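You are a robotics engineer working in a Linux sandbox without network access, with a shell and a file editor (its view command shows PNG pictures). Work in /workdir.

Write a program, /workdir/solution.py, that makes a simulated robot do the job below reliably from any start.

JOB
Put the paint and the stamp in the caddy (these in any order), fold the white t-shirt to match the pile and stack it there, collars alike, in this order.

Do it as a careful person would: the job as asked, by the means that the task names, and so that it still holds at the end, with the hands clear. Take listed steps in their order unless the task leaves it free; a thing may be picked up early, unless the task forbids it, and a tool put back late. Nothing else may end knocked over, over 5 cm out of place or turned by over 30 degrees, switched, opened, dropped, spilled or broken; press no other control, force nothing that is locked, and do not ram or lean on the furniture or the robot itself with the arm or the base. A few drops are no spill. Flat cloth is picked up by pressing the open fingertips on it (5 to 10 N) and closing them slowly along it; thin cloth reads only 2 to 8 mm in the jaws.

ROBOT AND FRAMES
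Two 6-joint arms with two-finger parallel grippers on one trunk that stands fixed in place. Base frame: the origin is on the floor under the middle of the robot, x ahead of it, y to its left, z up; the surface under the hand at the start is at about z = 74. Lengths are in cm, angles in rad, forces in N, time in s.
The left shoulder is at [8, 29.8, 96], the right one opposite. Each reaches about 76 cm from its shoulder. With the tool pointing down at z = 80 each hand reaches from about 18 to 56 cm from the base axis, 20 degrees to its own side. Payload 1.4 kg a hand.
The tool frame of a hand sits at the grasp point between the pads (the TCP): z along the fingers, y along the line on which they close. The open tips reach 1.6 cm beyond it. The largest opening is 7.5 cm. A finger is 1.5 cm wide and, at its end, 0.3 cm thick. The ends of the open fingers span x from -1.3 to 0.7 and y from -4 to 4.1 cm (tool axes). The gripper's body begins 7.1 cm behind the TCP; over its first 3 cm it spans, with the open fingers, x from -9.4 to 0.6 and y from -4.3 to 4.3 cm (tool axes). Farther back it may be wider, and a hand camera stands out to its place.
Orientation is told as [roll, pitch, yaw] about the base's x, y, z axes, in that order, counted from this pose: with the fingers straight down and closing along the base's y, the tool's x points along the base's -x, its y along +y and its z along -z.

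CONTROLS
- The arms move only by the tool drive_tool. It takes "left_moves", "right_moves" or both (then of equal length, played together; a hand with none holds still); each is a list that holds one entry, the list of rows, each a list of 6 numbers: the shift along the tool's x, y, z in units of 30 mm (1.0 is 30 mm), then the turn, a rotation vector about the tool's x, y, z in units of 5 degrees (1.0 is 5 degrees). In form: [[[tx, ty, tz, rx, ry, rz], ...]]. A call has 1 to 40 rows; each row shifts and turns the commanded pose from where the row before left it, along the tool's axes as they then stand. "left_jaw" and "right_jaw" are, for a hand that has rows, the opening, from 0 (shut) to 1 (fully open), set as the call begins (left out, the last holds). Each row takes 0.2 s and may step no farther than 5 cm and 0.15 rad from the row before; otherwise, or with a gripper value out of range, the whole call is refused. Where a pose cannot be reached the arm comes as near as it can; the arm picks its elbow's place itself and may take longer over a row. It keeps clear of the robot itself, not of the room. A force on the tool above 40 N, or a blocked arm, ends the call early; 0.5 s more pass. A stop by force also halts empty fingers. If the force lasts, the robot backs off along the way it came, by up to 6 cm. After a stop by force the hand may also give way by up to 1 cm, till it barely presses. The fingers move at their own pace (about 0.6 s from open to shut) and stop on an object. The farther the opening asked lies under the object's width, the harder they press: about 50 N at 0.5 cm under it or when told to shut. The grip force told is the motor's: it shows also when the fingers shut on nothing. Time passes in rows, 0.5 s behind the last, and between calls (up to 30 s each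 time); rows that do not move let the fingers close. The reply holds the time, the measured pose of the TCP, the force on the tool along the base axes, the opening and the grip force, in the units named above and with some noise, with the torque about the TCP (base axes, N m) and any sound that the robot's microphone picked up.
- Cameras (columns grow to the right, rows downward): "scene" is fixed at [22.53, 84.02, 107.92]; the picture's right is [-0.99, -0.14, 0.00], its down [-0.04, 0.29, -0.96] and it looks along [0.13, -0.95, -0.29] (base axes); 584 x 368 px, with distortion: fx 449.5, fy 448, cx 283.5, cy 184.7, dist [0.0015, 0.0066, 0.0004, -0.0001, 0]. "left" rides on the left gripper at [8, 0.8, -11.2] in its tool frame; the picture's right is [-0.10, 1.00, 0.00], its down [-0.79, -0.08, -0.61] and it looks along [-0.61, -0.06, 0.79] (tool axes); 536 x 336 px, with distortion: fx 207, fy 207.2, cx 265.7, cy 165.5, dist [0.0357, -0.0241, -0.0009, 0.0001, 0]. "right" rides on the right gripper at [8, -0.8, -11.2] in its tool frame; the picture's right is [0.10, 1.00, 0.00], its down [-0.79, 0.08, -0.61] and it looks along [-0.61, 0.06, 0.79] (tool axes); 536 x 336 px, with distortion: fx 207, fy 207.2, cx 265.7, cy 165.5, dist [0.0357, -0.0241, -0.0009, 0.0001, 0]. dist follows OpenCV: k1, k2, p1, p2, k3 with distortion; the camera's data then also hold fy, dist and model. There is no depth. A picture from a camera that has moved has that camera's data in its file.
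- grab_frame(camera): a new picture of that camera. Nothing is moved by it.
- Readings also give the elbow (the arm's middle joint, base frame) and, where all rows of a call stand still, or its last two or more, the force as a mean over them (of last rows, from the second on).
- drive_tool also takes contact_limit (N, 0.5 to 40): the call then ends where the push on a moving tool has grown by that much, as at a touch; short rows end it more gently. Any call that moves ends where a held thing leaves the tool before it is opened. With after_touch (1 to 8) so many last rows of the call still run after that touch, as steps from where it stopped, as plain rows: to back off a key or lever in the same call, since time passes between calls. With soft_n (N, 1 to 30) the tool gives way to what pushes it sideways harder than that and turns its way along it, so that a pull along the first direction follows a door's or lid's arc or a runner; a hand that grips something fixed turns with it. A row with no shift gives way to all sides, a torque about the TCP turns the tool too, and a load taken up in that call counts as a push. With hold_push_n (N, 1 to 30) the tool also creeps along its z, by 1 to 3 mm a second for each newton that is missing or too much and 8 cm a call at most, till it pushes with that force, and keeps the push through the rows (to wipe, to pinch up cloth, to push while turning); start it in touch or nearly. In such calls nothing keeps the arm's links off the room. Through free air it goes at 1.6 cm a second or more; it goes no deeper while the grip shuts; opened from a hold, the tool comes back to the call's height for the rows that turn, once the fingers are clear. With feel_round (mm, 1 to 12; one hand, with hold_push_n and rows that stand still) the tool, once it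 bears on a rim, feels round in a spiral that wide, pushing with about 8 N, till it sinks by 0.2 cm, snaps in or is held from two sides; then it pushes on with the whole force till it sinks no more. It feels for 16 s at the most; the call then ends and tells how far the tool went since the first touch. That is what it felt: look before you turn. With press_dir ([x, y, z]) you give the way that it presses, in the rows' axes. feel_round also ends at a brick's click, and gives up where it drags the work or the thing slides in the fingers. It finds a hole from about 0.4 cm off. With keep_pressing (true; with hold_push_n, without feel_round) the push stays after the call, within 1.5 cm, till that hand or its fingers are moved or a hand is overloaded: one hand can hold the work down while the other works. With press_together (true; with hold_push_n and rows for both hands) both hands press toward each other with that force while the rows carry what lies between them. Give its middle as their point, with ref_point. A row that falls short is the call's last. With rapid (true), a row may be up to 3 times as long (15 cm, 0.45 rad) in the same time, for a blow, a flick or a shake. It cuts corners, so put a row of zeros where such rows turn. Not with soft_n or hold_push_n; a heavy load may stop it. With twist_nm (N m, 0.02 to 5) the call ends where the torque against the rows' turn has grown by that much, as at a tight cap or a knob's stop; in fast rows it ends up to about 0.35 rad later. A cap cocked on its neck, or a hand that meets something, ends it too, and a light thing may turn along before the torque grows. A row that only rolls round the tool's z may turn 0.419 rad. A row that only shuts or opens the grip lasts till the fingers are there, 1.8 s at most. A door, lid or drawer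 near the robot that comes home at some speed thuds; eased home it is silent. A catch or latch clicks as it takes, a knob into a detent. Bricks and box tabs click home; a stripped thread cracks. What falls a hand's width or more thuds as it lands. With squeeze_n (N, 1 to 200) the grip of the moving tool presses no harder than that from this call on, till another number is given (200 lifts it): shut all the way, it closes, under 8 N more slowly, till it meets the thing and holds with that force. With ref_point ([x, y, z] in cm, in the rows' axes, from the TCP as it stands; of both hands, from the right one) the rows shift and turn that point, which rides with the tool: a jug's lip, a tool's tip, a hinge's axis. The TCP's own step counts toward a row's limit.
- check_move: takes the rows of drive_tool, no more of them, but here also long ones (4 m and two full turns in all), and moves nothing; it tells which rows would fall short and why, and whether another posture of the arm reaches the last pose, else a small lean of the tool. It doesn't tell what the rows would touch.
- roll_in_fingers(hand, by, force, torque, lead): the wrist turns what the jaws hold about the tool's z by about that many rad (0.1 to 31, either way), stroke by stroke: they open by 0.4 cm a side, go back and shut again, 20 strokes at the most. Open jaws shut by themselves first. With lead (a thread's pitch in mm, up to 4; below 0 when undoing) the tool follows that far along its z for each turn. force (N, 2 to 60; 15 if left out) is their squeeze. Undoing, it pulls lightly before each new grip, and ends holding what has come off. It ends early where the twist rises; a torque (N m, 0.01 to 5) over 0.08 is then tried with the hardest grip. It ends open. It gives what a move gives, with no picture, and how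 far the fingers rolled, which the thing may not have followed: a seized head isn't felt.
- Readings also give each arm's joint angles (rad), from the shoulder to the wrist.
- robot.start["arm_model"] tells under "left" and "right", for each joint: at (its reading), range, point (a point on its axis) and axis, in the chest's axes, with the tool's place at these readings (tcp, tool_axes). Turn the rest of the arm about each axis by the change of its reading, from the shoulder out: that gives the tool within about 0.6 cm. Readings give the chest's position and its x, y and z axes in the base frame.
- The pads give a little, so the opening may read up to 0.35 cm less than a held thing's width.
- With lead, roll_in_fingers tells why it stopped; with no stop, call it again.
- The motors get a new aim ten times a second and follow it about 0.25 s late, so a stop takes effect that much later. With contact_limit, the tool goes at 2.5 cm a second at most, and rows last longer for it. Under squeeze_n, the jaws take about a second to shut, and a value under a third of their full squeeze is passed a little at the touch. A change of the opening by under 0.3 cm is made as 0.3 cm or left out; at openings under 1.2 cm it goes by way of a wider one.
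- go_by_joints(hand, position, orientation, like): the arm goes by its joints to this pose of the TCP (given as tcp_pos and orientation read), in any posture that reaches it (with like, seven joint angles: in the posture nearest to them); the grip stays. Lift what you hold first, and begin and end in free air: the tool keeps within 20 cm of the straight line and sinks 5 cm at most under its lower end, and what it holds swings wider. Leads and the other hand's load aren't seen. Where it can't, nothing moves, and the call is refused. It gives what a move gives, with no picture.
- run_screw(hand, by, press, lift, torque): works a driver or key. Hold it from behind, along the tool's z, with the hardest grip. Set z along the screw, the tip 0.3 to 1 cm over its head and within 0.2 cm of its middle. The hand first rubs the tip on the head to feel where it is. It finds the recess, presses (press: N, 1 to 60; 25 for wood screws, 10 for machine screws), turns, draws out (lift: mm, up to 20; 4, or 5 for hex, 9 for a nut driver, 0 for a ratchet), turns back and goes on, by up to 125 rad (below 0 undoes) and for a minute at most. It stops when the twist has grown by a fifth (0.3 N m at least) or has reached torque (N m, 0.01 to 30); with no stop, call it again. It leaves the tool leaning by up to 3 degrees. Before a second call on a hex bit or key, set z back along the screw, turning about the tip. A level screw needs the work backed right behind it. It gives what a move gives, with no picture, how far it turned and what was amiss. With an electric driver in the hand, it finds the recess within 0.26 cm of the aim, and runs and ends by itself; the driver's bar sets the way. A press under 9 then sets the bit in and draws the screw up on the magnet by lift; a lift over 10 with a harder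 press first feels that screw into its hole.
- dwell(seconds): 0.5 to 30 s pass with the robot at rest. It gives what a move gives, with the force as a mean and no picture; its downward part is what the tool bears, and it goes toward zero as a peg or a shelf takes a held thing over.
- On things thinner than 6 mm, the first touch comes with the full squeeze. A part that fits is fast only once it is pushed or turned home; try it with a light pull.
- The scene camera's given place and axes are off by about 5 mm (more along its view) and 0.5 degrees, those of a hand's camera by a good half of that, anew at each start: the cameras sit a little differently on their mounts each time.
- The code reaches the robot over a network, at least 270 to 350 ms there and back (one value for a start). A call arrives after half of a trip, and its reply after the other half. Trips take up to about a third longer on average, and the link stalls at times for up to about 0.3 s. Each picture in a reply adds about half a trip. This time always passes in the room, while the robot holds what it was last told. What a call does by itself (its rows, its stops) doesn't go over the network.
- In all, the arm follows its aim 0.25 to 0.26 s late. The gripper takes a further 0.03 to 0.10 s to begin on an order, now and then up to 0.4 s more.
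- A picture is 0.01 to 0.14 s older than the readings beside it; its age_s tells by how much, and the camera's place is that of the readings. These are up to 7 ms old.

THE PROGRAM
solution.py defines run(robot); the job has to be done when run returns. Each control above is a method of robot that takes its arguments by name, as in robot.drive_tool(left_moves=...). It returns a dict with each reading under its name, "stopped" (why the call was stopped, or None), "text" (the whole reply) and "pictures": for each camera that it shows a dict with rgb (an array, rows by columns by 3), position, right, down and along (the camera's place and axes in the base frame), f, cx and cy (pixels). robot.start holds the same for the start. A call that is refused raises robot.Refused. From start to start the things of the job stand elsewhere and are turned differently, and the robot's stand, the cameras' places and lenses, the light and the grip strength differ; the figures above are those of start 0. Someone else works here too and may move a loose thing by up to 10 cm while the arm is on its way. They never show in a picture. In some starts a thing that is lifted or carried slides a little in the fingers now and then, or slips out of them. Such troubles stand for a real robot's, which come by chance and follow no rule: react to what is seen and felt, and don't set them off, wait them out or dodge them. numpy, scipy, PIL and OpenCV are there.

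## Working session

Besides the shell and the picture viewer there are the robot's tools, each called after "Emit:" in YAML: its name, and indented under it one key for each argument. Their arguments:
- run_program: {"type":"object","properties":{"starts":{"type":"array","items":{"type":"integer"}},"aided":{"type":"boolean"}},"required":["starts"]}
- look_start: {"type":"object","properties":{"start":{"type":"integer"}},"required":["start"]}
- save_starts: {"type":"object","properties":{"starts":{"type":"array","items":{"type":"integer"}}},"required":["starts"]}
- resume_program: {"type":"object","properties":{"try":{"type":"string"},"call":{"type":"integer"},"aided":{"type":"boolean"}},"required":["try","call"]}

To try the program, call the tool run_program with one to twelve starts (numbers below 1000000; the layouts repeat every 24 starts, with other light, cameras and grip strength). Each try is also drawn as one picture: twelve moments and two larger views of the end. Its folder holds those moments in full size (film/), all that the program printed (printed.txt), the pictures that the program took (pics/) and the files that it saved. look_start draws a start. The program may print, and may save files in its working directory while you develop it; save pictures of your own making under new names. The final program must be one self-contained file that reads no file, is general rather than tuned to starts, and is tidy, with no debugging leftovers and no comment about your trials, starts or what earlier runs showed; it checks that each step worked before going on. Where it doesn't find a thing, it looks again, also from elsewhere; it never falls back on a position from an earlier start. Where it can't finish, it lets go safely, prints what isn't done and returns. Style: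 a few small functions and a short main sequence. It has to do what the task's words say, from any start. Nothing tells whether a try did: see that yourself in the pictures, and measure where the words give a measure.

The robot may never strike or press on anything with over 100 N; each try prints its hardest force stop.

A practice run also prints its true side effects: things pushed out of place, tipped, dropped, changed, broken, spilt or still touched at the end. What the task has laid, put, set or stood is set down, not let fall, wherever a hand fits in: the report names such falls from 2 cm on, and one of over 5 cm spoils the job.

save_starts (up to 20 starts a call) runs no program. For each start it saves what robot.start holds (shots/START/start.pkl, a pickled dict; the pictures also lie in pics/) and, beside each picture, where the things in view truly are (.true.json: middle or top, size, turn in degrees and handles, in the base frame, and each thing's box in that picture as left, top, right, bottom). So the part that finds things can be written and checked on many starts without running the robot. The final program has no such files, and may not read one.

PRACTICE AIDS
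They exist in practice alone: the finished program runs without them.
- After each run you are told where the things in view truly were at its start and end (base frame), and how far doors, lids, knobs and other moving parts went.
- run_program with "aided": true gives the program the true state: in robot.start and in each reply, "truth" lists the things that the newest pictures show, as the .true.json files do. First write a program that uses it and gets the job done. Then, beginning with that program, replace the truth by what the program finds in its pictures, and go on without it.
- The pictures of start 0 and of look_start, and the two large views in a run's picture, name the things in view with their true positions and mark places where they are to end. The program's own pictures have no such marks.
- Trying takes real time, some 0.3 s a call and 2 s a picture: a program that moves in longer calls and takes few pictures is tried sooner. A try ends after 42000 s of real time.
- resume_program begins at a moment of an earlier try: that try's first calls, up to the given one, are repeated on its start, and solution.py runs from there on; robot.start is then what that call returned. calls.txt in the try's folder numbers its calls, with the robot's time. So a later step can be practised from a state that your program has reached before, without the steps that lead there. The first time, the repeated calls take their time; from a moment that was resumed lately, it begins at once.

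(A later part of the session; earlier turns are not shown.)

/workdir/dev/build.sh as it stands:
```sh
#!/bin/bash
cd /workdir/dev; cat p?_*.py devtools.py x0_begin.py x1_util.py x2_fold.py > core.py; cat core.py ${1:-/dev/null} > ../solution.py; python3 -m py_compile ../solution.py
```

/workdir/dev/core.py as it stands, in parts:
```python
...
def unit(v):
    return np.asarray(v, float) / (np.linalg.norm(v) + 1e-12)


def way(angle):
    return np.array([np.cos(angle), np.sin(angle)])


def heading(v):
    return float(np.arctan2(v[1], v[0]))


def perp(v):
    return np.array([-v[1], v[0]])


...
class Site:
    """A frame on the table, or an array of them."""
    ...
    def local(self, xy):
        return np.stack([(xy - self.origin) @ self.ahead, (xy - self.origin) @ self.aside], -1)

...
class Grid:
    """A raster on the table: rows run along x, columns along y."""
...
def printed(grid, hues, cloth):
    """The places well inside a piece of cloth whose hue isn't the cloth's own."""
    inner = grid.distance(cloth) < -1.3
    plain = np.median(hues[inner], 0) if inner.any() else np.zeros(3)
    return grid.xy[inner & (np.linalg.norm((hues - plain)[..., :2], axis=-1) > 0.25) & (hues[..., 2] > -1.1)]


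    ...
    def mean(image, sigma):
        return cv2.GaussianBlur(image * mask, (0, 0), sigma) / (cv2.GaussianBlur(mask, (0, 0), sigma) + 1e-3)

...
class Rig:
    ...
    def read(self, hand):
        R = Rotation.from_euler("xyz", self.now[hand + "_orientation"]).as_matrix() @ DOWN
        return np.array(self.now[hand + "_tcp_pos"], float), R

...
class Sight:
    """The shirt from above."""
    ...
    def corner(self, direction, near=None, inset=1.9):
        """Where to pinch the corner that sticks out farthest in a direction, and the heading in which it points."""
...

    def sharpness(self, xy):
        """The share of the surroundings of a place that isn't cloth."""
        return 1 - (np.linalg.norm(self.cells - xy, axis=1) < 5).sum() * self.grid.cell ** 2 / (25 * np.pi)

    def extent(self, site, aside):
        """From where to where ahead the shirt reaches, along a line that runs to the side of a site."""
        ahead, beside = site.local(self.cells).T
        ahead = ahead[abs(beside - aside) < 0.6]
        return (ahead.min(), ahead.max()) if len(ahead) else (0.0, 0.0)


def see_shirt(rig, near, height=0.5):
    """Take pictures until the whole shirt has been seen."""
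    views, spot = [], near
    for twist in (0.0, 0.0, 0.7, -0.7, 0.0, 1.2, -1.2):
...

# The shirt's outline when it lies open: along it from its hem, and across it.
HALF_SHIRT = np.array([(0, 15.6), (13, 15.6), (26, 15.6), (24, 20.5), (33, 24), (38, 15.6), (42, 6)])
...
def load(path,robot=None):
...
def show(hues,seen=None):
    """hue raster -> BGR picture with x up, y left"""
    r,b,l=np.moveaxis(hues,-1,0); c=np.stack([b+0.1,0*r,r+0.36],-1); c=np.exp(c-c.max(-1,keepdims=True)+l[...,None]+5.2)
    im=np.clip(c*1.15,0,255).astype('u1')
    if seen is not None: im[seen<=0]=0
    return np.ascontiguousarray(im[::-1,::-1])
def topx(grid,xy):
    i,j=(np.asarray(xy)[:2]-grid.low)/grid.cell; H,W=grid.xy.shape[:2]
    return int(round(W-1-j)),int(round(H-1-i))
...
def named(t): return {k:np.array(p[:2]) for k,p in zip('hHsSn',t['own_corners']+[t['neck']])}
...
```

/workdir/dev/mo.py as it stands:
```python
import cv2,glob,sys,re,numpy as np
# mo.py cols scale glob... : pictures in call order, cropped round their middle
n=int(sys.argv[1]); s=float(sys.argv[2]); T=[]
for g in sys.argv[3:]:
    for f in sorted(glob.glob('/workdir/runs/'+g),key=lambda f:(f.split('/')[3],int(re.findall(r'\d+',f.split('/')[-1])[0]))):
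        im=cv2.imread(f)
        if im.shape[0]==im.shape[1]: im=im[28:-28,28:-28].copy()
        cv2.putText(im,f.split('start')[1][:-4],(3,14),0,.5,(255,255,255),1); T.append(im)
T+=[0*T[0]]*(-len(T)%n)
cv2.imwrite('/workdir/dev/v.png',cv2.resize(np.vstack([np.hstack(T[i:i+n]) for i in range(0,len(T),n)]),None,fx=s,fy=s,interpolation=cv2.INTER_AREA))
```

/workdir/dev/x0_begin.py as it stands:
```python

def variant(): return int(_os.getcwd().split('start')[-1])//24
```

```bash
cd /workdir/dev; ls ../runs/032_*/o*.png | wc -l; python3 mo.py 12 0.55 '032_start26/o*.png' '032_start27/o*.png' '032_start30/o*.png' '032_start32/o*.png' '032_start33/o*.png' '032_start34/o*.png'; cp v.png v1.png;  python3 mo.py 12 0.55 '032_start35/o*.png' '032_start37/o*.png' '032_start38/o*.png' '032_start39/o*.png' '032_start44/o*.png' '032_start46/o*.png'; cp v.png v2.png
```

```text
73
```

View /workdir/dev/v1.png

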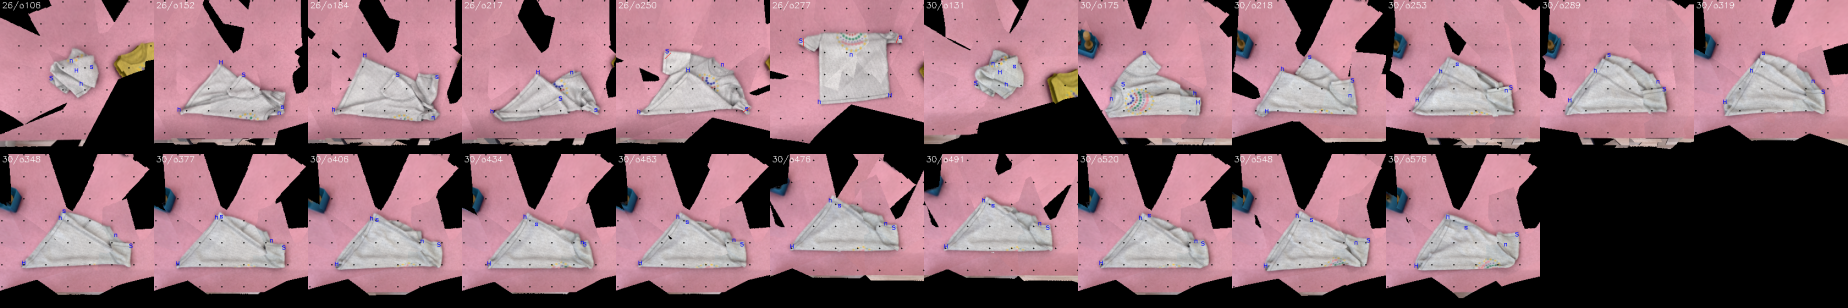

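View /workdir/dev/v2.png

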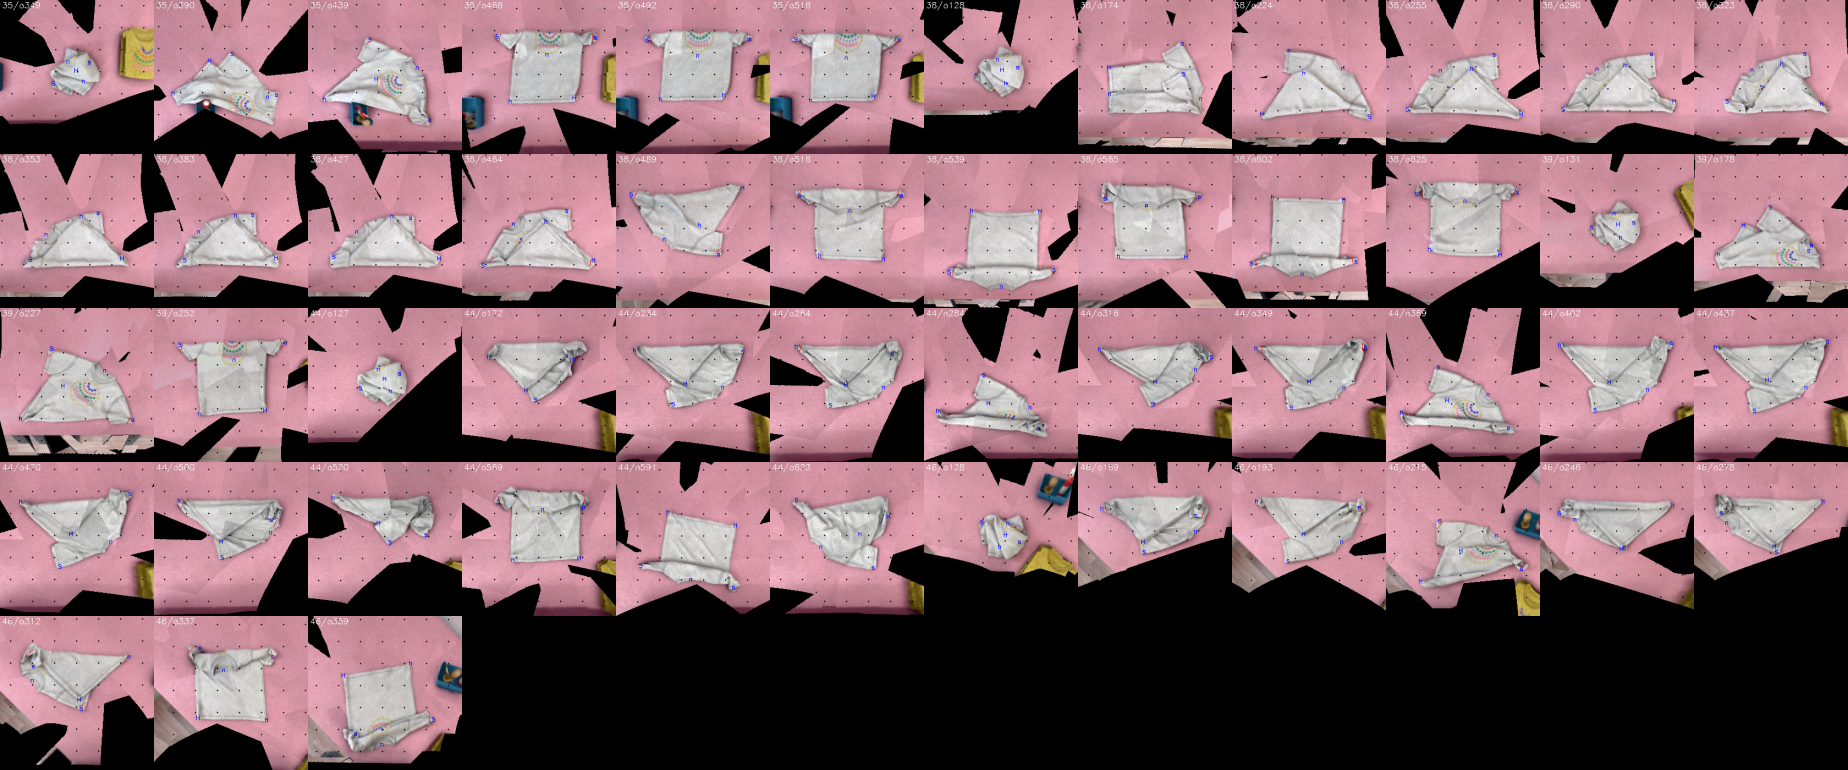

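```bash
cd /workdir/runs; for s in 26 35 39 46; do echo == $s; grep -E "^(LIE|HALVED|TRUTH h|TRUTH k|PLAN|PACKET|FILM|fold pinch|MISSED)" 032_start$s/log.txt | cut -c1-260 | tail -12; done; cd ../dev; python3 mo.py 5 1.2 '032_start*/h*.png' '032_start*/k*.png' '026_start232/h*.png'
```

```text
== 26
LIE 0 0.43 face False body False cuffs False -1
LIE 1 0.8 face False body False cuffs False -1
LIE 2 0.93 face False body False cuffs False -1
LIE 3 0.73 face True body False cuffs False -1
LIE 4 0.9 face True body False cuffs True 0.11
LIE 5 0.9 face True body True cuffs True 0.14
PLAN side -1 held -1 collar 1 pile [ 44. -12.] crease [28. 22.] 3.316125578789226 [np.float64(3.755661705476722), np.float64(3.744779613726834), np.float64(2.534156044544327), np.float64(0.36229061262352324), np.int64(14), array([ 44., -12.])]
HALVED [27.32 22.15] 3.370465856180783 depths [22.34 22.21 21.58] edges [-16.28  16.29] print 588 [-9.1  -0.46] area 771.1875
TRUTH h293 [[39.1, 41.4, 74.2], [46.7, 10.0, 74.1], [44.1, 5.0, 74.3], [38.7, 42.8, 74.1]] [49.7, 27.7, 74.2] 0.52 77.3 area 771.1875 {}
== 35
LIE 0 0.42 face False body False cuffs False -1
LIE 1 0.79 face True body False cuffs False -1
LIE 2 0.86 face True body False cuffs True 0.11
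LIE 3 0.9 face True body False cuffs True 0.12
LIE 4 0.91 face True body False cuffs True 0.16
LIE 5 0.9 face True body True cuffs True 0.17
PLAN side -1 held -1 collar 1 pile [ 38. -14.] crease [42. 16.] 3.141592653589793 [np.float64(4.157929794508601), np.float64(3.442165663560843), np.float64(3.1517482891053596), np.float64(0.4510342261298419), np.int64(14), array([ 38., -14.])]
HALVED [41.77 16.01] 3.136784998323102 depths [21.95 20.98 20.76] edges [-16.5  16.5] print 622 [-8.4  -0.51] area 747.1875
TRUTH h534 [[58.0, 31.8, 74.2], [58.1, 1.8, 75.0], [52.9, -2.3, 74.1], [55.4, 33.4, 74.1]] [63.6, 16.9, 74.2] 0.51 77.6 area 747.1875 {}
== 39
LIE 0 0.42 face True body False cuffs False -1
LIE 1 0.8 face True body False cuffs False -1
LIE 2 0.94 face True body False cuffs True 0.2
LIE 3 0.93 face True body True cuffs True 0.14
PLAN side -1 held -1 collar 1 pile [ 44. -12.] crease [32. 16.] 3.316125578789226 [np.float64(4.394570617675112), np.float64(3.183697060562551), np.float64(3.2142837081206226), np.float64(0.43490028381347656), np.int64(6), array([ 44., -12.])]
HALVED [31.33 15.36] 3.3394970484412276 depths [21.98 22.22 21.87] edges [-16.47  16.48] print 521 [-9.22 -0.11] area 770.5
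TRUTH h270 [[44.2, 34.5, 74.2], [49.2, 5.3, 74.1], [46.7, 0.2, 74.1], [40.8, 34.4, 74.1]] [53.9, 19.8, 74.2] 0.52 76.7 area 770.5 {}
== 46
LIE 7 0.87 face False body True cuffs True 0.07
LIE 8 0.86 face True body True cuffs True 0.34
PLAN side 1 held -1 collar -1 pile [ 38. -22.] crease [66. -6.] 0.17453292519943295 [np.float64(5.225038342095123), np.float64(2.3857590896366645), np.float64(5.127249195891119), np.float64(-0.6133498575264014), np.int64(14), array([ 27., -56.])]
HALVED [67.54 -6.11] 0.15916362679813872 depths [22.45 22.65 22.89] edges [-16.02  16.03] print 523 [-8.93 -0.55] area 780.25
TRUTH h379 [[50.4, -25.2, 74.2], [47.6, 6.5, 74.1], [49.0, 13.3, 75.4], [59.1, -27.2, 74.2]] [45.9, -10.2, 74.2] 0.53 78.0 area 780.25 {}
fold pinch 0.06364872569772828
FILM ([[24.2, -27.4, 79.3], [21.8, -22.3, 91.2], [35.9, -30.9, 102.1], [36.2, -30.2, 78.8]], [37.3, -31.6, 104.9], 111.9)
FILM ([[24.3, -25.7, 77.1], [28.6, -6.2, 74.9], [46.7, -17.6, 81.5], [36.3, -29.4, 78.2]], [49.4, -18.3, 84.7], 90.7)
FILM ([[25.0, -26.6, 76.6], [26.9, -9.6, 74.2], [40.1, -25.9, 78.6], [34.8, -30.6, 78.3]], [39.8, -30.6, 78.5], 83.0)
PACKET [-19.57 -10.27] [ 9.34 11.42] out [0.32 0.46] [1.52 2.43] print 158 [-4.03 -3.07] area 354.5 pile [ 37.17 -22.88] 5.648109408573861
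TRUTH k408 [[24.9, -26.4, 76.6], [26.9, -9.6, 74.2], [39.9, -25.8, 78.7], [34.6, -30.6, 78.3]] [39.7, -30.0, 79.0] 0.24 83.1 area 354.5 {}
FILM ([[24.9, -26.4, 76.6], [26.9, -9.6, 74.2], [39.9, -25.8, 78.7], [34.6, -30.6, 78.3]], [39.7, -30.0, 79.0], 83.1)
```

View /workdir/dev/v.png

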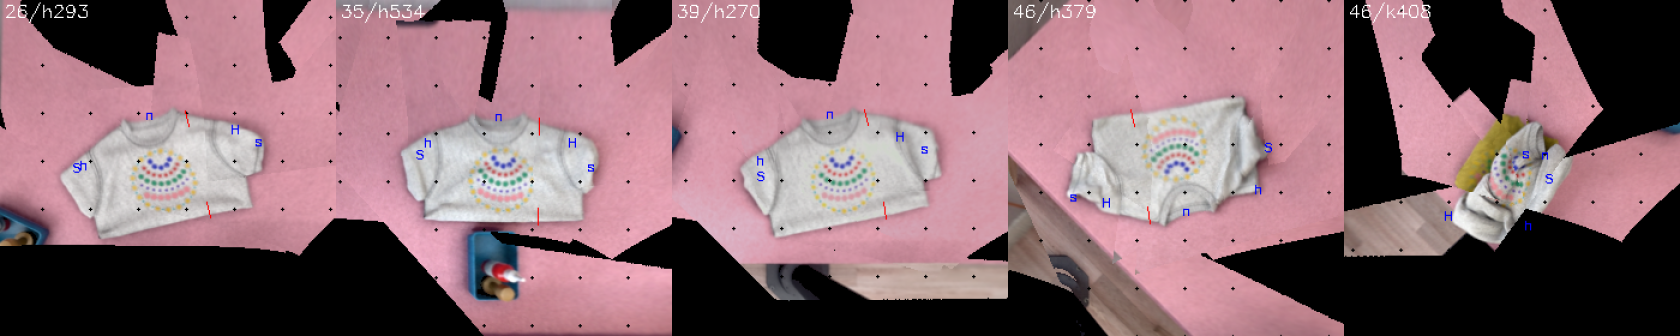

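```bash
cd /workdir/runs; for s in 26 39 46; do echo == $s; grep -B1 -E "^(LIE|HALVED|PLAN|PACKET|fold pinch)" 032_start$s/log.txt | grep -E "^#" | cut -c1-60; tail -1 032_start$s/log.txt | cut -c1-60; done; sed -n '/^LIE 3/,/^TRUTH h/p' 032_start39/log.txt | cut -c1-250
```

```text
== 26
#105 t=189.0 w=245 ack/open_out/find_shirt/see_shirt/travel 
#151 t=294.4 w=1166 ack/open_out/find_shirt/see_shirt/travel
#183 t=365.9 w=1750 ack/open_out/find_shirt/see_shirt/travel
#216 t=438.8 w=2327 ack/open_out/find_shirt/see_shirt/travel
#249 t=506.5 w=2813 ack/open_out/find_shirt/see_shirt/travel
#276 t=561.1 w=3090 ack/open_out/find_shirt/see_shirt/travel
#292 t=605.1 w=3344 old_and_stack/fold_line/see_shirt/travel
#416 t=823.6 w=3673 travel | l [ 29.86  34.05 100.01] F[2.9,
== 39
#130 t=234.0 w=288 ack/open_out/find_shirt/see_shirt/travel 
#177 t=340.3 w=1609 ack/open_out/find_shirt/see_shirt/travel
#226 t=451.9 w=2471 ack/open_out/find_shirt/see_shirt/travel
#251 t=507.1 w=2795 ack/open_out/find_shirt/see_shirt/travel
#269 t=550.4 w=3042 old_and_stack/fold_line/see_shirt/travel
#397 t=778.1 w=3411 travel | l [ 29.65  34.17 100.14] F[0.3,
== 46
#127 t=234.2 w=293 ack/open_out/find_shirt/see_shirt/travel 
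#168 t=329.9 w=1150 ack/open_out/find_shirt/see_shirt/travel
#192 t=382.9 w=1488 ack/open_out/find_shirt/see_shirt/travel
#214 t=437.2 w=1897 ack/open_out/find_shirt/see_shirt/travel
#245 t=503.6 w=2403 ack/open_out/find_shirt/see_shirt/travel
#277 t=571.3 w=2984 ack/open_out/find_shirt/see_shirt/travel
#311 t=647.2 w=3554 ack/open_out/find_shirt/see_shirt/travel
#336 t=705.2 w=3885 ack/open_out/find_shirt/see_shirt/travel
#358 t=754.8 w=4188 ack/open_out/find_shirt/see_shirt/travel
#378 t=804.6 w=4377 old_and_stack/fold_line/see_shirt/travel
#389 t=830.8 w=4426 nd_stack/drag_pile/locate/look_at/travel
#407 t=879.5 w=4764 old_and_stack/lies_neatly/look_at/travel
#607 t=1291.1 w=7934 travel | l [ 29.61  34.17 100.09] F[0.2
LIE 3 0.93 face True body True cuffs True 0.14
TRUTH o252 [[37.5, 8.0, 75.2], [39.3, -21.5, 75.2], [70.3, -31.1, 74.1], [68.9, 17.2, 74.1]] [62.2, -7.4, 74.2] 0.73 76.4 area 1087.8125 {}
PLAN side -1 held -1 collar 1 pile [ 44. -12.] crease [32. 16.] 3.316125578789226 [np.float64(4.394570617675112), np.float64(3.183697060562551), np.float64(3.2142837081206226), np.float64(0.43490028381347656), np.int64(6), array([ 44., -12.])]
#253 t=513.5 w=2803 stack/fold_in_half/pinch/press_on/travel | l [58.12  9.05 79.51] F[-8.3, 2.4, -0.3] o3.58 g0.0 | r [ 59.12 -21.17  79.27] F[-0.1, -0.5, 0.6] o3.6 g0.1
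#254 t=514.6 w=2804 d_stack/fold_in_half/pinch/press_on/move | l [58.19  9.03 78.14] F[-4.3, 1.4, 1.1] o3.58 g0.0 | r [ 59.17 -21.18  78.07] F[0.6, 0.6, 1.2] o3.6 g0.1
#255 t=516.4 w=2814 ld_and_stack/fold_in_half/pinch/press_on | l [58.07  8.84 75.89] F[-4.4, 2.1, 6.5] o3.58 g0.0 | r [ 59.01 -21.17  75.59] F[4.8, 1.0, 5.9] o3.6 g0.0
#256 t=522.2 w=2875 e/fold_and_stack/fold_in_half/pinch/grip | l [57.7   8.6  75.89] F[0.1, 0.9, 6.1] o0.38 g8.6 | r [ 58.89 -20.95  75.54] F[-1.8, -0.2, 6.4] o0.43 g6.6
#257 t=524.2 w=2896 e/fold_and_stack/fold_in_half/pinch/move | l [57.57  8.85 77.42] F[-9.4, 2.7, -0.3] o0.36 g6.8 | r [ 58.72 -21.05  77.37] F[4.4, 0.8, -1.6] o0.24 g52.2
#258 t=527.5 w=2925 _stack/fold_in_half/lift_line/sweep/move | l [57.39  9.06 99.89] F[-4.9, 1.9, -2.8] o0.36 g6.4 | r [ 58.37 -21.54  99.63] F[-6.1, -1.0, -3.6] o0.24 g51.7
#259 t=531.1 w=2957 ld_and_stack/fold_in_half/lay/sweep/move | l [ 55.31  35.39 100.37] F[-3.0, -0.2, -2.4] o0.36 g6.5 | r [ 59.92   5.12 100.14] F[-3.8, -3.5, -1.5] o0.24 g52.3
#260 t=536.2 w=3004 ld_and_stack/fold_in_half/lay/sweep/move | l [29.97 30.85 76.78] F[4.2, 0.6, 0.1] o0.36 g7.0 | r [35.27  1.45 76.86] F[3.9, 4.9, -0.3] o0.22 g51.9
#261 t=537.4 w=3018 /fold_and_stack/fold_in_half/let_go/grip | l [29.32 30.9  76.56] F[1.0, 1.2, 0.0] o2.35 g0.0 | r [35.01  1.24 76.79] F[0.3, 0.7, 0.8] o2.42 g0.1
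#262 t=538.9 w=3030 /fold_and_stack/fold_in_half/let_go/move | l [29.23 31.05 84.39] F[-0.1, -0.5, -2.4] o2.35 g0.1 | r [35.25  1.25 84.33] F[-0.4, -1.3, -1.0] o2.42 g0.1
#263 t=542.9 w=3033 old_and_stack/fold_line/see_shirt/travel | l [42.94 17.94 92.51] F[-2.6, 0.2, -0.4] o7.49 g0.0 | r [ 25.79 -43.76  99.96] F[2.5, -1.8, 2.3] o2.42 g0.1
#265 t=544.9 w=3036 old_and_stack/fold_line/see_shirt/travel | l [39.49 26.28 91.68] F[3.1, 0.2, -0.5] o7.49 g0.1 | r [ 25.69 -43.74  99.98] F[0.8, -0.1, 0.3] o2.42 g0.1
#267 t=547.5 w=3039 old_and_stack/fold_line/see_shirt/travel | l [42.73  4.56 96.72] F[-4.0, 2.3, -2.1] o7.49 g0.0 | r [ 25.64 -43.82  99.98] F[0.8, -0.3, -0.5] o2.42 g0.1
#269 t=550.4 w=3042 old_and_stack/fold_line/see_shirt/travel | l [32.15 31.5  91.36] F[2.4, -1.8, 0.8] o7.49 g0.0 | r [ 25.55 -43.81  99.98] F[0.4, 1.1, -1.0] o2.42 g0.0
HALVED [31.33 15.36] 3.3394970484412276 depths [21.98 22.22 21.87] edges [-16.47  16.48] print 521 [-9.22 -0.11] area 770.5
TRUTH h270 [[44.2, 34.5, 74.2], [49.2, 5.3, 74.1], [46.7, 0.2, 74.1], [40.8, 34.4, 74.1]] [53.9, 19.8, 74.2] 0.52 76.7 area 770.5 {}
```

```bash
cd /workdir/dev; cat dry2.py; cat t24.py | head -40; ls ../runs/026_start232 ../runs/029_start232; cat ../runs/029_start232/log.txt | cut -c1-230
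```

```text
import sys,os,numpy as np,time
os.makedirs('/tmp/dry_start0',exist_ok=True); os.chdir('/tmp/dry_start0'); open('log.txt','w')
sys.path.insert(0,'/workdir'); import solution as S
from scipy.spatial.transform import Rotation
ld=lambda p:S.load('/workdir/runs/'+p+'.pkl')
rig,views,t=ld(sys.argv[1]); sc=S.load('/workdir/dev/scenes.pkl')[16][0]
class Fake:
    Refused=RuntimeError
    def __init__(s): s.start=dict(rig.now); s.now=dict(rig.now)
    def grab_frame(s,camera): return {'pictures':{camera:views[-1].lens}}
    def dwell(s,seconds): return s.now|{"text":""}
    def drive_tool(s,**k):
        n=dict(s.now); n['text']=''; n['stopped']=None
        for h in S.HANDS:
            if h+'_moves' in k:
                p=np.array(n[h+'_tcp_pos'],float); R=Rotation.from_euler('xyz',n[h+'_orientation']).as_matrix()@S.DOWN
                p,R=AIM.get(h,(p,R))
                for r in k[h+'_moves'][0]:
                    r=np.array(r); assert np.linalg.norm(r[:3])*3<=5 and np.linalg.norm(r[3:])*np.radians(5)<=.15,r
                    p=p+R@r[:3]*3; R=R@Rotation.from_rotvec(r[3:]*5,degrees=True).as_matrix()
                    if S.joints(h,p,R)[1]<-0.01: n['text']='OUT OF RANGE'
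                n[h+'_tcp_pos']=list(p); n[h+'_orientation']=list(Rotation.from_matrix(R@S.DOWN).as_euler('xyz'))
            if h+'_jaw' in k: n[h+'_opening']=max(0.3,7.5*k[h+'_jaw'])
        s.now=n; return n
AIM={}
rig.robot=S.Spy(Fake()); rig.robot.rig=rig; rig.things={}; rig.obstacles={}; rig.mounts={h:views[-1].mount[0] for h in S.HANDS}; rig.aim={h:rig.read(h) for h in S.HANDS}
for th in sc.things.values(): rig.note(th)
c=rig.things[S.CADDY]; st=rig.note(S.berth(c,S.Thing(S.STAMP,[0,0,0]),[])); rig.note(S.berth(c,S.Thing(S.PAINT,[0,0,0]),[st])); rig.obstacles['shirt']=np.array([[40,-10,5,5.]])
S.Rig.look=lambda s,h:views[-1]
sights=[]
for p in sys.argv[2:]+[sys.argv[1]]:
    r,v,t=ld(p); sights.append(S.Sight(r,v,t['centre']))
r,v,t=ld('026_start232/f16'); half=S.Sight(r,v,t['centre'],1.0)
def see(rig,near,height=0.5):
    s=half if height==1.0 else sights.pop(0); rig.shirt=s.middle; return s
S.see_shirt=see; S.find_shirt=lambda rig:see(rig,0)
def loc(rig,kind,near=None): return rig.note(S.Thing(kind,[*near,rig.things[kind].yaw]))
S.locate=loc; S.see_caddy=lambda rig,e:rig.note(e); S.see_stack=lambda rig,e:rig.note(e); S.take_stock=S.stow=lambda rig:None
S.Rig_=S.Rig; S.Rig=lambda robot:rig; S.Spy_=S.Spy
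fl=S.fold_line
def fl2(rig,plan):
    keep=plan.crease; plan.crease=S.Site((34,-2.6),np.pi)
    try: fl(rig,plan)
    except S.Missed as e: S.log('missed',e)
    plan.crease=keep; return plan.line(keep)
S.fold_line=fl2; S.save=lambda *a:None
t0=time.time()
try: S.run(rig.robot._r)
finally: print(time.time()-t0)
exec(open('/workdir/dev/core.py').read())
import glob,sys
for d in sys.argv[2:]:
    last=None; out=[]
    for f in sorted(glob.glob(f'/workdir/runs/032_start{d}/v/*.pkl')):
        raw=type('U',(_pickle.Unpickler,),{'persistent_load':lambda s,p:p})(open(f,'rb')).load()
        t=raw['rig']['things'].get('K'+sys.argv[1])
        if t:
            k=(np.round(t['xy'],1).tolist(),round(np.degrees(t['yaw'])-90*(sys.argv[1]=='PILE')))
            if k!=last: out.append(f'{f[-7:-4]}:{k}')
            last=k
    print(d,*out)
../runs/026_start232:
calls.txt
f16.pkl
f16.png
f39.pkl
f39.png
film
film.png
log.txt
pics
printed.txt
s22.png
s24.png
s26.png
s28.png
s6.png
solution.py
v

../runs/029_start232:
calls.txt
f19.pkl
f19.png
film
film.png
log.txt
pics
printed.txt
s10.png
s13.png
s19.png
s6.png
s8.png
solution.py
v
PARAMS {'p': 8.3, 'inset': [0.6, 1.0], 'w': 4.2, 'path': [[-23, 12], [-13, 8.5], [-4, 3], [0, 1.0]]}
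mounts [('right', array([  8.08,  -0.85, -11.2 ])), ('left', array([  7.96,   0.84, -11.15])), ('right', array([  7.94,  -0.68, -11.16]))]
[45.   -2.75] -10.65 10.6
take_pair 0.1095134082970375 5.925865415584494 {'right': (array([ 55.05, -11.05]), array([ 0.  ,  0.46, -0.89]), 1.57), 'left': (array([ 35.4 , -11.05]), array([-0.  , -0.46, -0.89]), -1.57)}
#1 t=429.0 w=5 take_pair/pinch/travel | l [ 35.25 -10.08  79.82] F[0.6, -1.9, 1.1] o4.19 g0.0 | r [ 55.17 -11.82  79.11] F[1.8, 0.7, -0.2] o4.17 g0.0
#2 t=430.1 w=7 take_pair/pinch/move | l [ 35.28 -10.1   78.06] F[-0.1, 0.0, 0.1] o4.19 g0.1 | r [ 55.29 -11.84  78.04] F[1.4, 0.9, 1.5] o4.17 g0.1
#3 t=431.9 w=18 take_pair/pinch | l [ 35.33 -10.41  76.44] F[0.5, 0.7, 10.2] o4.17 g0.0 | r [ 55.08 -11.94  76.14] F[5.5, 0.5, 8.0] o4.17 g0.3
#4 t=433.3 w=31 take_pair/pinch/grip | l [ 36.07 -10.65  76.48] F[-0.7, 1.5, 6.9] o0.34 g51.2 | r [ 54.52 -11.81  76.05] F[-0.4, -1.1, 8.5] o0.29 g52.0
#5 t=435.1 w=47 take_pair/pinch/move | l [35.64 -9.94 77.62] F[0.7, 0.5, -0.9] o0.34 g52.4 | r [ 54.43 -12.21  77.2 ] F[3.9, 1.5, -0.9] o0.29 g51.5
   stop 0.10969480990055183 4.847737167492663 [ 0.39 -0.51 -0.76] [ 0.36  0.16 -0.92]
   stop 0.12371439015830976 5.537837848145901 [ 0.46 -0.55 -0.7 ] [ 0.43  0.22 -0.88]
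   stop 0.11003073342349433 5.359516633245553 [ 0.48 -0.62 -0.62] [ 0.52  0.23 -0.83]
   stop 0.1267305898179454 5.671049771208697 [ 0.54 -0.76 -0.36] [ 0.6   0.23 -0.76]
#6 t=438.6 w=78 sweep/move | l [ 34.92  -8.99 107.26] F[0.8, 0.9, -2.8] o0.34 g51.5 | r [ 53.57 -11.56 107.18] F[-8.2, -4.0, -5.2] o0.26 g52.4
HUNG [[34.2, -9.6, 84.4], [36.0, -11.6, 99.0], [44.5, -16.1, 94.2], [44.6, -4.5, 74.5]]
   stop 0.13873031104474634 5.47272215365429 [ 0.52 -0.58 -0.62] [ 0.5   0.27 -0.83]
   stop 0.14758790052103063 5.559216805151658 [ 0.54 -0.47 -0.7 ] [ 0.53  0.37 -0.76]
   stop 0.13186006672676223 4.969562428126531 [ 0.55 -0.34 -0.76] [ 0.55  0.46 -0.7 ]
#8 t=442.7 w=119 sweep/move | l [34.75 12.52 88.21] F[1.0, 1.3, 0.5] o0.34 g52.2 | r [53.2  10.89 86.43] F[-8.4, -6.9, -1.5] o0.26 g51.6
HUNG [[33.2, 1.9, 74.5], [35.3, 10.8, 79.1], [43.9, 3.5, 75.1], [44.0, -4.5, 74.1]]
   stop 0.10257620796048363 4.699078299030062 [ 0.41 -0.39 -0.83] [ 0.4   0.26 -0.88]
   stop 0.1102290583960387 5.453534136975732 [ 0.35 -0.44 -0.83] [ 0.27  0.12 -0.96]
   stop 0.10027528311538472 5.705021797743089 [ 0.33 -0.46 -0.83] [ 0.19  0.07 -0.98]
#10 t=446.6 w=159 sweep/move | l [35.65 -9.88 77.34] F[-0.5, 3.6, 1.4] o0.33 g52.3 | r [ 54.84 -10.9   77.04] F[-8.7, -2.0, 1.5] o0.26 g51.8
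HUNG [[34.0, 1.4, 74.2], [37.2, -5.5, 74.2], [45.6, -3.1, 75.2], [43.3, -6.0, 74.1]]
#12 t=448.3 w=177 grip | l [34.82 -9.94 76.87] F[-1.0, 2.3, 0.9] o2.62 g0.0 | r [ 55.38 -11.3   77.09] F[-0.8, 0.4, 1.9] o2.56 g0.2
#13 t=449.9 w=186 move | l [34.69 -9.62 84.11] F[0.4, -1.7, -0.8] o2.62 g0.2 | r [ 55.61 -11.12  84.6 ] F[-5.5, -2.8, -1.3] o2.56 g0.0
#15 t=457.6 w=192 travel | l [29.75 34.06 99.73] F[-2.0, 0.0, -1.6] o2.62 g0.2 | r [ 25.98 -44.12  99.78] F[1.7, -0.5, 0.7] o2.56 g0.1
#16 t=460.9 w=195 look_at/travel | l [29.63 34.26 99.84] F[0.6, -0.1, -0.4] o2.62 g0.2 | r [41.09 -5.04 93.12] F[-6.5, -3.9, -2.5] o7.46 g0.1
#18 t=462.7 w=197 look_at/_look2/look | l [29.63 34.26 99.84] F[0.6, 0.0, -0.3] o2.62 g0.0 | r [41.   -4.93 93.16] F[-2.1, -2.2, -1.9] o7.46 g0.0
TRUTH f19 [[34.0, 1.4, 74.2], [37.2, -5.5, 74.2], [45.5, -2.9, 75.1], [43.3, -6.0, 74.1]] [35.4, -3.6, 74.7] 0.3 77.5 area 420.5625 {}
```

```bash
cd /workdir/dev; python3 t24.py PILE 26 35 39 46; sed -n '/^TRUTH h270/,$p' ../runs/032_start39/log.txt | grep -v "look_at\|_look2" | cut -c1-200 | head -40
```

```text
26 047:([48.3, -44.6], -56) 311:([41.8, -14.5], 281) 321:([42.0, -14.3], -80) 331:([42.1, -14.1], 280) 357:([46.0, -42.8], -34) 367:([46.3, -43.0], -32) 377:([46.4, -43.1], -31) 387:([46.6, -43.3], 331)
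35 047:([47.5, -47.9], 270) 552:([35.9, -15.2], -118) 562:([36.1, -15.2], -108) 572:([37.1, -14.8], 257) 588:([37.3, -14.5], 259) 598:([45.1, -46.3], 299) 608:([45.2, -46.3], -61) 618:([45.2, -46.2], -61) 628:([45.1, -46.2], 300)
39 047:([54.6, -49.2], -61) 288:([42.7, -13.9], -75) 298:([42.9, -13.3], -76) 308:([42.9, -13.2], -76) 324:([43.2, -12.6], 211) 334:([53.5, -48.6], 12) 344:([52.3, -49.0], 4) 354:([52.0, -48.7], -1) 364:([52.1, -48.5], -5)
46 047:([15.2, -57.6], -125) 406:([37.2, -22.9], 234)
TRUTH h270 [[44.2, 34.5, 74.2], [49.2, 5.3, 74.1], [46.7, 0.2, 74.1], [40.8, 34.4, 74.1]] [53.9, 19.8, 74.2] 0.52 76.7 area 770.5 {}
plan_slide (np.float64(0.35), 'right', array([ 54.02, -49.5 ,  79.87]), array([ 0.17,  0.1 , -0.98]), array([ 43.14, -11.15,  79.87]), array([ 43.14, -11.15,  79.87]))
#271 t=554.6 w=3047 fold_and_stack/drag_pile/press_on/travel | l [ 29.89  34.09 100.02] F[0.8, 0.0, -0.1] o7.49 g0.0 | r [ 53.84 -49.99  83.37] F[5.3, -2.8, -0.2] o7.46 g0.1
#272 t=555.6 w=3048 e/fold_and_stack/drag_pile/press_on/move | r [ 53.79 -49.75  81.51] F[5.2, -3.0, -0.2] o7.46 g0.0
#273 t=557.4 w=3050 done/fold_and_stack/drag_pile/press_on | r [ 53.7  -49.46  79.29] F[-0.3, 0.6, 3.5] o7.46 g0.1
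#274 t=565.5 w=3070 done/fold_and_stack/drag_pile | r [ 42.62 -12.22  79.51] F[-0.7, -1.7, 4.0] o7.44 g0.2
#275 t=566.5 w=3072 one/fold_and_stack/drag_pile/let_go/grip | r [ 42.62 -12.21  79.51] F[-0.8, -2.6, 3.4] o7.44 g0.1
#276 t=567.9 w=3077 one/fold_and_stack/drag_pile/let_go/move | r [ 42.39 -11.92  86.45] F[-1.3, -1.4, -0.9] o7.46 g0.0
plan_slide (np.float64(0.35), 'right', array([ 42.13, -14.02,  79.87]), array([ 0.19,  0.05, -0.98]), array([ 44.15, -11.31,  79.87]), array([ 44.15, -11.31,  79.87]))
#281 t=576.4 w=3087 fold_and_stack/drag_pile/press_on/travel | l [ 29.65  34.14 100.09] F[1.4, -1.0, 1.0] o7.49 g0.1 | r [ 42.24 -13.6   83.44] F[1.2, 0.7, 2.0] o7.46 g0.2
#282 t=577.4 w=3088 e/fold_and_stack/drag_pile/press_on/move | r [ 42.04 -13.91  81.82] F[-0.4, 0.1, 0.6] o7.46 g0.0
#283 t=579.2 w=3095 done/fold_and_stack/drag_pile/press_on | r [ 41.73 -14.03  79.27] F[-3.1, -2.2, 3.9] o7.44 g0.1
#284 t=581.3 w=3106 done/fold_and_stack/drag_pile | r [ 42.76 -12.83  79.34] F[-3.0, -4.1, 5.4] o7.44 g0.0
#285 t=582.3 w=3108 one/fold_and_stack/drag_pile/let_go/grip | r [ 42.76 -12.82  79.34] F[-3.3, -3.8, 4.9] o7.44 g0.1
#286 t=583.8 w=3115 one/fold_and_stack/drag_pile/let_go/move | r [ 43.02 -12.19  85.84] F[-1.2, -0.7, -1.9] o7.46 g0.0
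plan_slide (np.float64(0.35), 'right', array([ 42.26, -13.41,  79.87]), array([ 0.19,  0.05, -0.98]), array([ 44.27, -11.41,  79.87]), array([ 44.27, -11.41,  79.87]))
#291 t=592.3 w=3125 fold_and_stack/drag_pile/press_on/travel | l [ 29.6   34.15 100.07] F[0.9, 0.4, 0.4] o7.49 g0.0 | r [ 42.29 -13.04  83.51] F[0.6, 0.4, 1.5] o7.46 g0.0
#292 t=593.3 w=3127 e/fold_and_stack/drag_pile/press_on/move | r [ 42.16 -13.29  81.8 ] F[-2.0, -0.5, 0.0] o7.46 g0.0
#293 t=595.2 w=3135 done/fold_and_stack/drag_pile/press_on | r [ 42.06 -13.34  79.25] F[-0.5, -1.3, 4.9] o7.44 g0.1
#294 t=597.2 w=3147 done/fold_and_stack/drag_pile | r [ 43.01 -12.57  79.3 ] F[-2.8, -3.7, 5.5] o7.44 g0.1
#295 t=598.2 w=3149 one/fold_and_stack/drag_pile/let_go/grip | r [ 43.01 -12.57  79.3 ] F[-2.6, -4.2, 6.2] o7.44 g0.1
#296 t=599.7 w=3154 one/fold_and_stack/drag_pile/let_go/move | r [ 43.08 -12.23  85.99] F[-2.8, -2.1, -1.4] o7.46 g0.0
plan_slide (np.float64(0.35), 'right', array([ 42.34, -13.36,  79.87]), array([ 0.19,  0.05, -0.98]), array([ 44.26, -11.4 ,  79.87]), array([ 44.26, -11.4 ,  79.87]))
#301 t=608.2 w=3165 fold_and_stack/drag_pile/press_on/travel | l [29.5  34.17 99.92] F[0.9, -0.5, -0.6] o7.49 g0.0 | r [ 42.34 -12.89  82.78] F[4.5, 2.1, -1.0] o7.46 g0.0
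#302 t=609.2 w=3166 e/fold_and_stack/drag_pile/press_on/move | r [ 42.43 -13.19  82.06] F[-1.5, -0.6, 1.3] o7.46 g0.1
#303 t=611.0 w=3174 done/fold_and_stack/drag_pile/press_on | r [ 42.08 -13.32  79.29] F[-2.8, -2.3, 4.9] o7.44 g0.1
#304 t=613.1 w=3186 done/fold_and_stack/drag_pile | r [ 43.04 -12.66  79.36] F[-3.1, -2.7, 5.6] o7.44 g0.0
#305 t=614.1 w=3188 one/fold_and_stack/drag_pile/let_go/grip | r [ 43.04 -12.66  79.36] F[-3.2, -1.7, 4.5] o7.44 g0.0
#306 t=615.5 w=3192 one/fold_and_stack/drag_pile/let_go/move | r [ 43.31 -12.33  85.86] F[-1.6, -0.8, -1.5] o7.46 g0.0
#311 t=622.5 w=3200 done/put_down/let_go/grip | l [29.55 34.17 99.97] F[0.5, 0.1, -1.1] o3.5 g0.0
#312 t=624.2 w=3202 done/put_down/let_go/move | l [ 29.63  34.27 107.76] F[0.1, -0.4, -2.4] o3.5 g0.1
#313 t=625.6 w=3203 done/put_down/travel | l [ 29.6   34.24 100.32] F[-0.2, -0.3, 1.3] o3.5 g0.1
#314 t=627.0 w=3204 done/put_down/let_go/grip | r [ 45.04 -11.35  88.52] F[0.2, 0.3, 0.7] o3.46 g0.1
#315 t=628.6 w=3206 done/put_down/let_go/move | r [ 45.2  -11.39  96.09] F[4.3, 0.8, 1.5] o3.46 g0.1
#316 t=631.9 w=3208 done/put_down/travel | r [ 25.82 -43.85  99.88] F[3.0, -1.8, 2.1] o3.46 g0.1
plan_slide (np.float64(0.33), 'right', array([ 42.84, -12.11,  79.87]), array([ 0.1 , -0.17, -0.98]), array([ 54.38, -50.65,  79.87]), array([ 54.38, -50.65,  79.87]))
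#317 t=635.4 w=3212 ne/return_pile/drag_pile/press_on/travel | l [ 29.52  34.21 100.2 ] F[0.1, 0.2, 0.5] o3.5 g0.0 | r [ 43.15 -11.93  83.91] F[1.8, 1.6, 1.3] o7.46 g0.0
#318 t=636.5 w=3213 done/return_pile/drag_pile/press_on/move | r [ 42.98 -12.01  82.07] F[-0.3, -1.2, 0.6] o7.46 g0.0
#319 t=638.3 w=3221 done/return_pile/drag_pile/press_on | r [ 42.58 -12.16  79.4 ] F[2.5, 0.6, 3.0] o7.46 g0.1
#320 t=646.3 w=3246 done/return_pile/drag_pile | r [ 53.51 -49.73  79.21] F[0.3, 1.5, 3.9] o7.44 g0.1
```

```bash
cd /workdir/dev; mkdir -p old/v032 && cp p?_*.py old/v032/
python3 - <<'E'
s=open('p8_shirt.py').read()
i=s.index("# The shirt's outline when it lies open")
s=s[:i]+'''def hull_sides(sight):
    """The sides of the silhouette's hull, the longest first: each one's length, and a frame at its middle that faces inward."""
    hull = cv2.approxPolyDP(cv2.convexHull(sight.cells.astype(np.float32)), 1.8, True)[:, 0].astype(float)
    sides = [(np.linalg.norm(b - a), Site((a + b) / 2, heading(perp(b - a)))) for a, b in zip(hull, np.roll(hull, -1, 0))]
    return sorted(sides, key=lambda side: -side[0])


def open_body(sight):
    """A frame at the middle of the hem that faces the collar; None unless the shirt's body lies open and even."""
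    levels = np.arange(7, 20, 2.0)
    for site in [site for length, site in hull_sides(sight) if length > 18]:
        for _ in range(3):
            site = Site(site(np.median([sight.extent(site, b)[0] for b in range(-9, 10, 3)]), 0), site.angle)
            slope, offset = np.polyfit(levels, sight.sides(site, levels).mean(1), 1)
            site = Site(site(0, offset), site.angle + np.arctan(slope))
        widths = np.diff(sight.sides(site, np.r_[3, levels]))[:, 0]
        hems, tops = np.transpose([sight.extent(site, b) for b in (-9, -4.5, 0, 4.5, 9)])
        if np.abs(widths[1:] - 31).max() < 2.8 and widths[0] < 34 and np.ptp(hems) < 2.5 and tops.min() > 29:
            return site
    return None


def hem_corners(sight, body):
    """Where to pinch the hem's corners, and the direction from the shirt toward them."""
    return [sight.corner(unit(side * body.aside - body.ahead)) for side in (1, -1)], -body.ahead


def triangle_corners(sight):
    """The same for a shirt that is folded along a diagonal: the apex and the base's blunter end, which is a sleeve."""
    length, base = hull_sides(sight)[0]
    ends = {side: sight.corner(unit(side * base.aside + 0.25 * base.ahead)) for side in (1, -1)}
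    side = min(ends, key=lambda side: sight.sharpness(ends[side][0], 14))
    apex = sight.corner(unit(base.ahead - 0.15 * side * base.aside))
    line = apex[0] - ends[side][0]
    if length < 38 or base.local(apex[0])[0] < 15 or np.linalg.norm(line) < 20:
        return None, None
    return [apex, ends[side]], -perp(unit(line)) * np.sign(perp(line) @ (ends[-side][0] - apex[0]))
'''
s=s.replace('''    def sharpness(self, xy):
        """The share of the surroundings of a place that isn't cloth."""
        return 1 - (np.linalg.norm(self.cells - xy, axis=1) < 5).sum() * self.grid.cell ** 2 / (25 * np.pi)
''','''    def sharpness(self, xy, radius=5.0):
        """The share of the surroundings of a place that isn't cloth."""
        return 1 - (np.linalg.norm(self.cells - xy, axis=1) < radius).sum() * (self.grid.cell / radius) ** 2 / np.pi

    def emblem(self):
        """The middle of the print on the chest; None if it doesn't show."""
        spots = printed(self.grid, self.hues, self.mask)
        return spots.mean(0) if len(spots) * self.grid.cell ** 2 > 5 else None
''')
s=s.replace('''        return (ahead.min(), ahead.max()) if len(ahead) else (0.0, 0.0)
''','''        return (ahead.min(), ahead.max()) if len(ahead) else (0.0, 0.0)

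    def sides(self, site, levels):
        """The same across a site, at some distances ahead."""
        return np.array([self.extent(Site(site.origin, site.angle + np.pi / 2), -ahead) for ahead in levels])
''')
open('p8_shirt.py','w').write(s)
E
./build.sh
cat > t26.py <<'E'
exec(open('/workdir/dev/core.py').read())
import glob,sys,re,os
T=[]
cache='/workdir/dev/sights.pkl'
C=_pickle.load(open(cache,'rb')) if os.path.exists(cache) else {}
fs=sorted(sum([glob.glob('/workdir/runs/'+g) for g in sys.argv[2:]],[]),key=lambda f:(f.split('/')[3],int(re.findall(r'\d+',f.split('/')[-1])[0])))
for f in fs:
    if f not in C:
        rig,views,t=load(f)
        s=Sight(rig,views,t['centre'] if t else rig.shirt); C[f]=(s.grid.low,s.hues.astype('f2'),s.seen>0,s.mask,t)
    low,hues,seen,mask,t=C[f]
    s=Sight.__new__(Sight); s.grid=Grid(low,low+84,0.25); s.hues=hues.astype('f4'); s.mask=mask; s.cells=s.grid.xy[mask]; s.area=len(s.cells)/16; s.middle=s.cells.mean(0)
    if s.area<450: continue
    body=open_body(s); corners,out=hem_corners(s,body) if body else triangle_corners(s)
    g=s.grid; im=show(s.hues,seen)
    N=named(t) if t else {}
    for k,p in N.items(): cv2.putText(im,k,np.array(topx(g,p))+[-3,3],0,.45,(255,0,0))
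    lab=''
    if corners:
        for xy,yaw in corners:
            cv2.line(im,topx(g,xy+1.75*perp(way(yaw))),topx(g,xy-1.75*perp(way(yaw))),(0,0,255),2)
            lab+=''.join(k for k,p in N.items() if np.linalg.norm(p-xy)<5.5)+'/'
        m=(corners[0][0]+corners[1][0])/2; cv2.line(im,topx(g,m),topx(g,m+5*out),(0,160,0),2)
    if body: cv2.line(im,topx(g,body(20.7,-15)),topx(g,body(20.7,15)),(0,0,0),1)
    im=im[28:-28,28:-28].copy()
    cv2.putText(im,f.split('start')[1][:-4]+' '+lab+(' B' if body else '')+(' P' if s.emblem() is not None else ''),(3,18),0,.65,(255,255,255),2); T.append(im)
_pickle.dump(C,open(cache,'wb'))
n=int(sys.argv[1]); T+=[0*T[0]]*(-len(T)%n)
cv2.imwrite('/workdir/dev/v.png',cv2.resize(np.vstack([np.hstack(T[i:i+n]) for i in range(0,len(T),n)]),None,fx=.6,fy=.6,interpolation=cv2.INTER_AREA))
E
time python3 t26.py 11 '032_start*/o*.pkl'
```

```text
real	0m12.362s
user	0m12.110s
sys	0m0.713s
```

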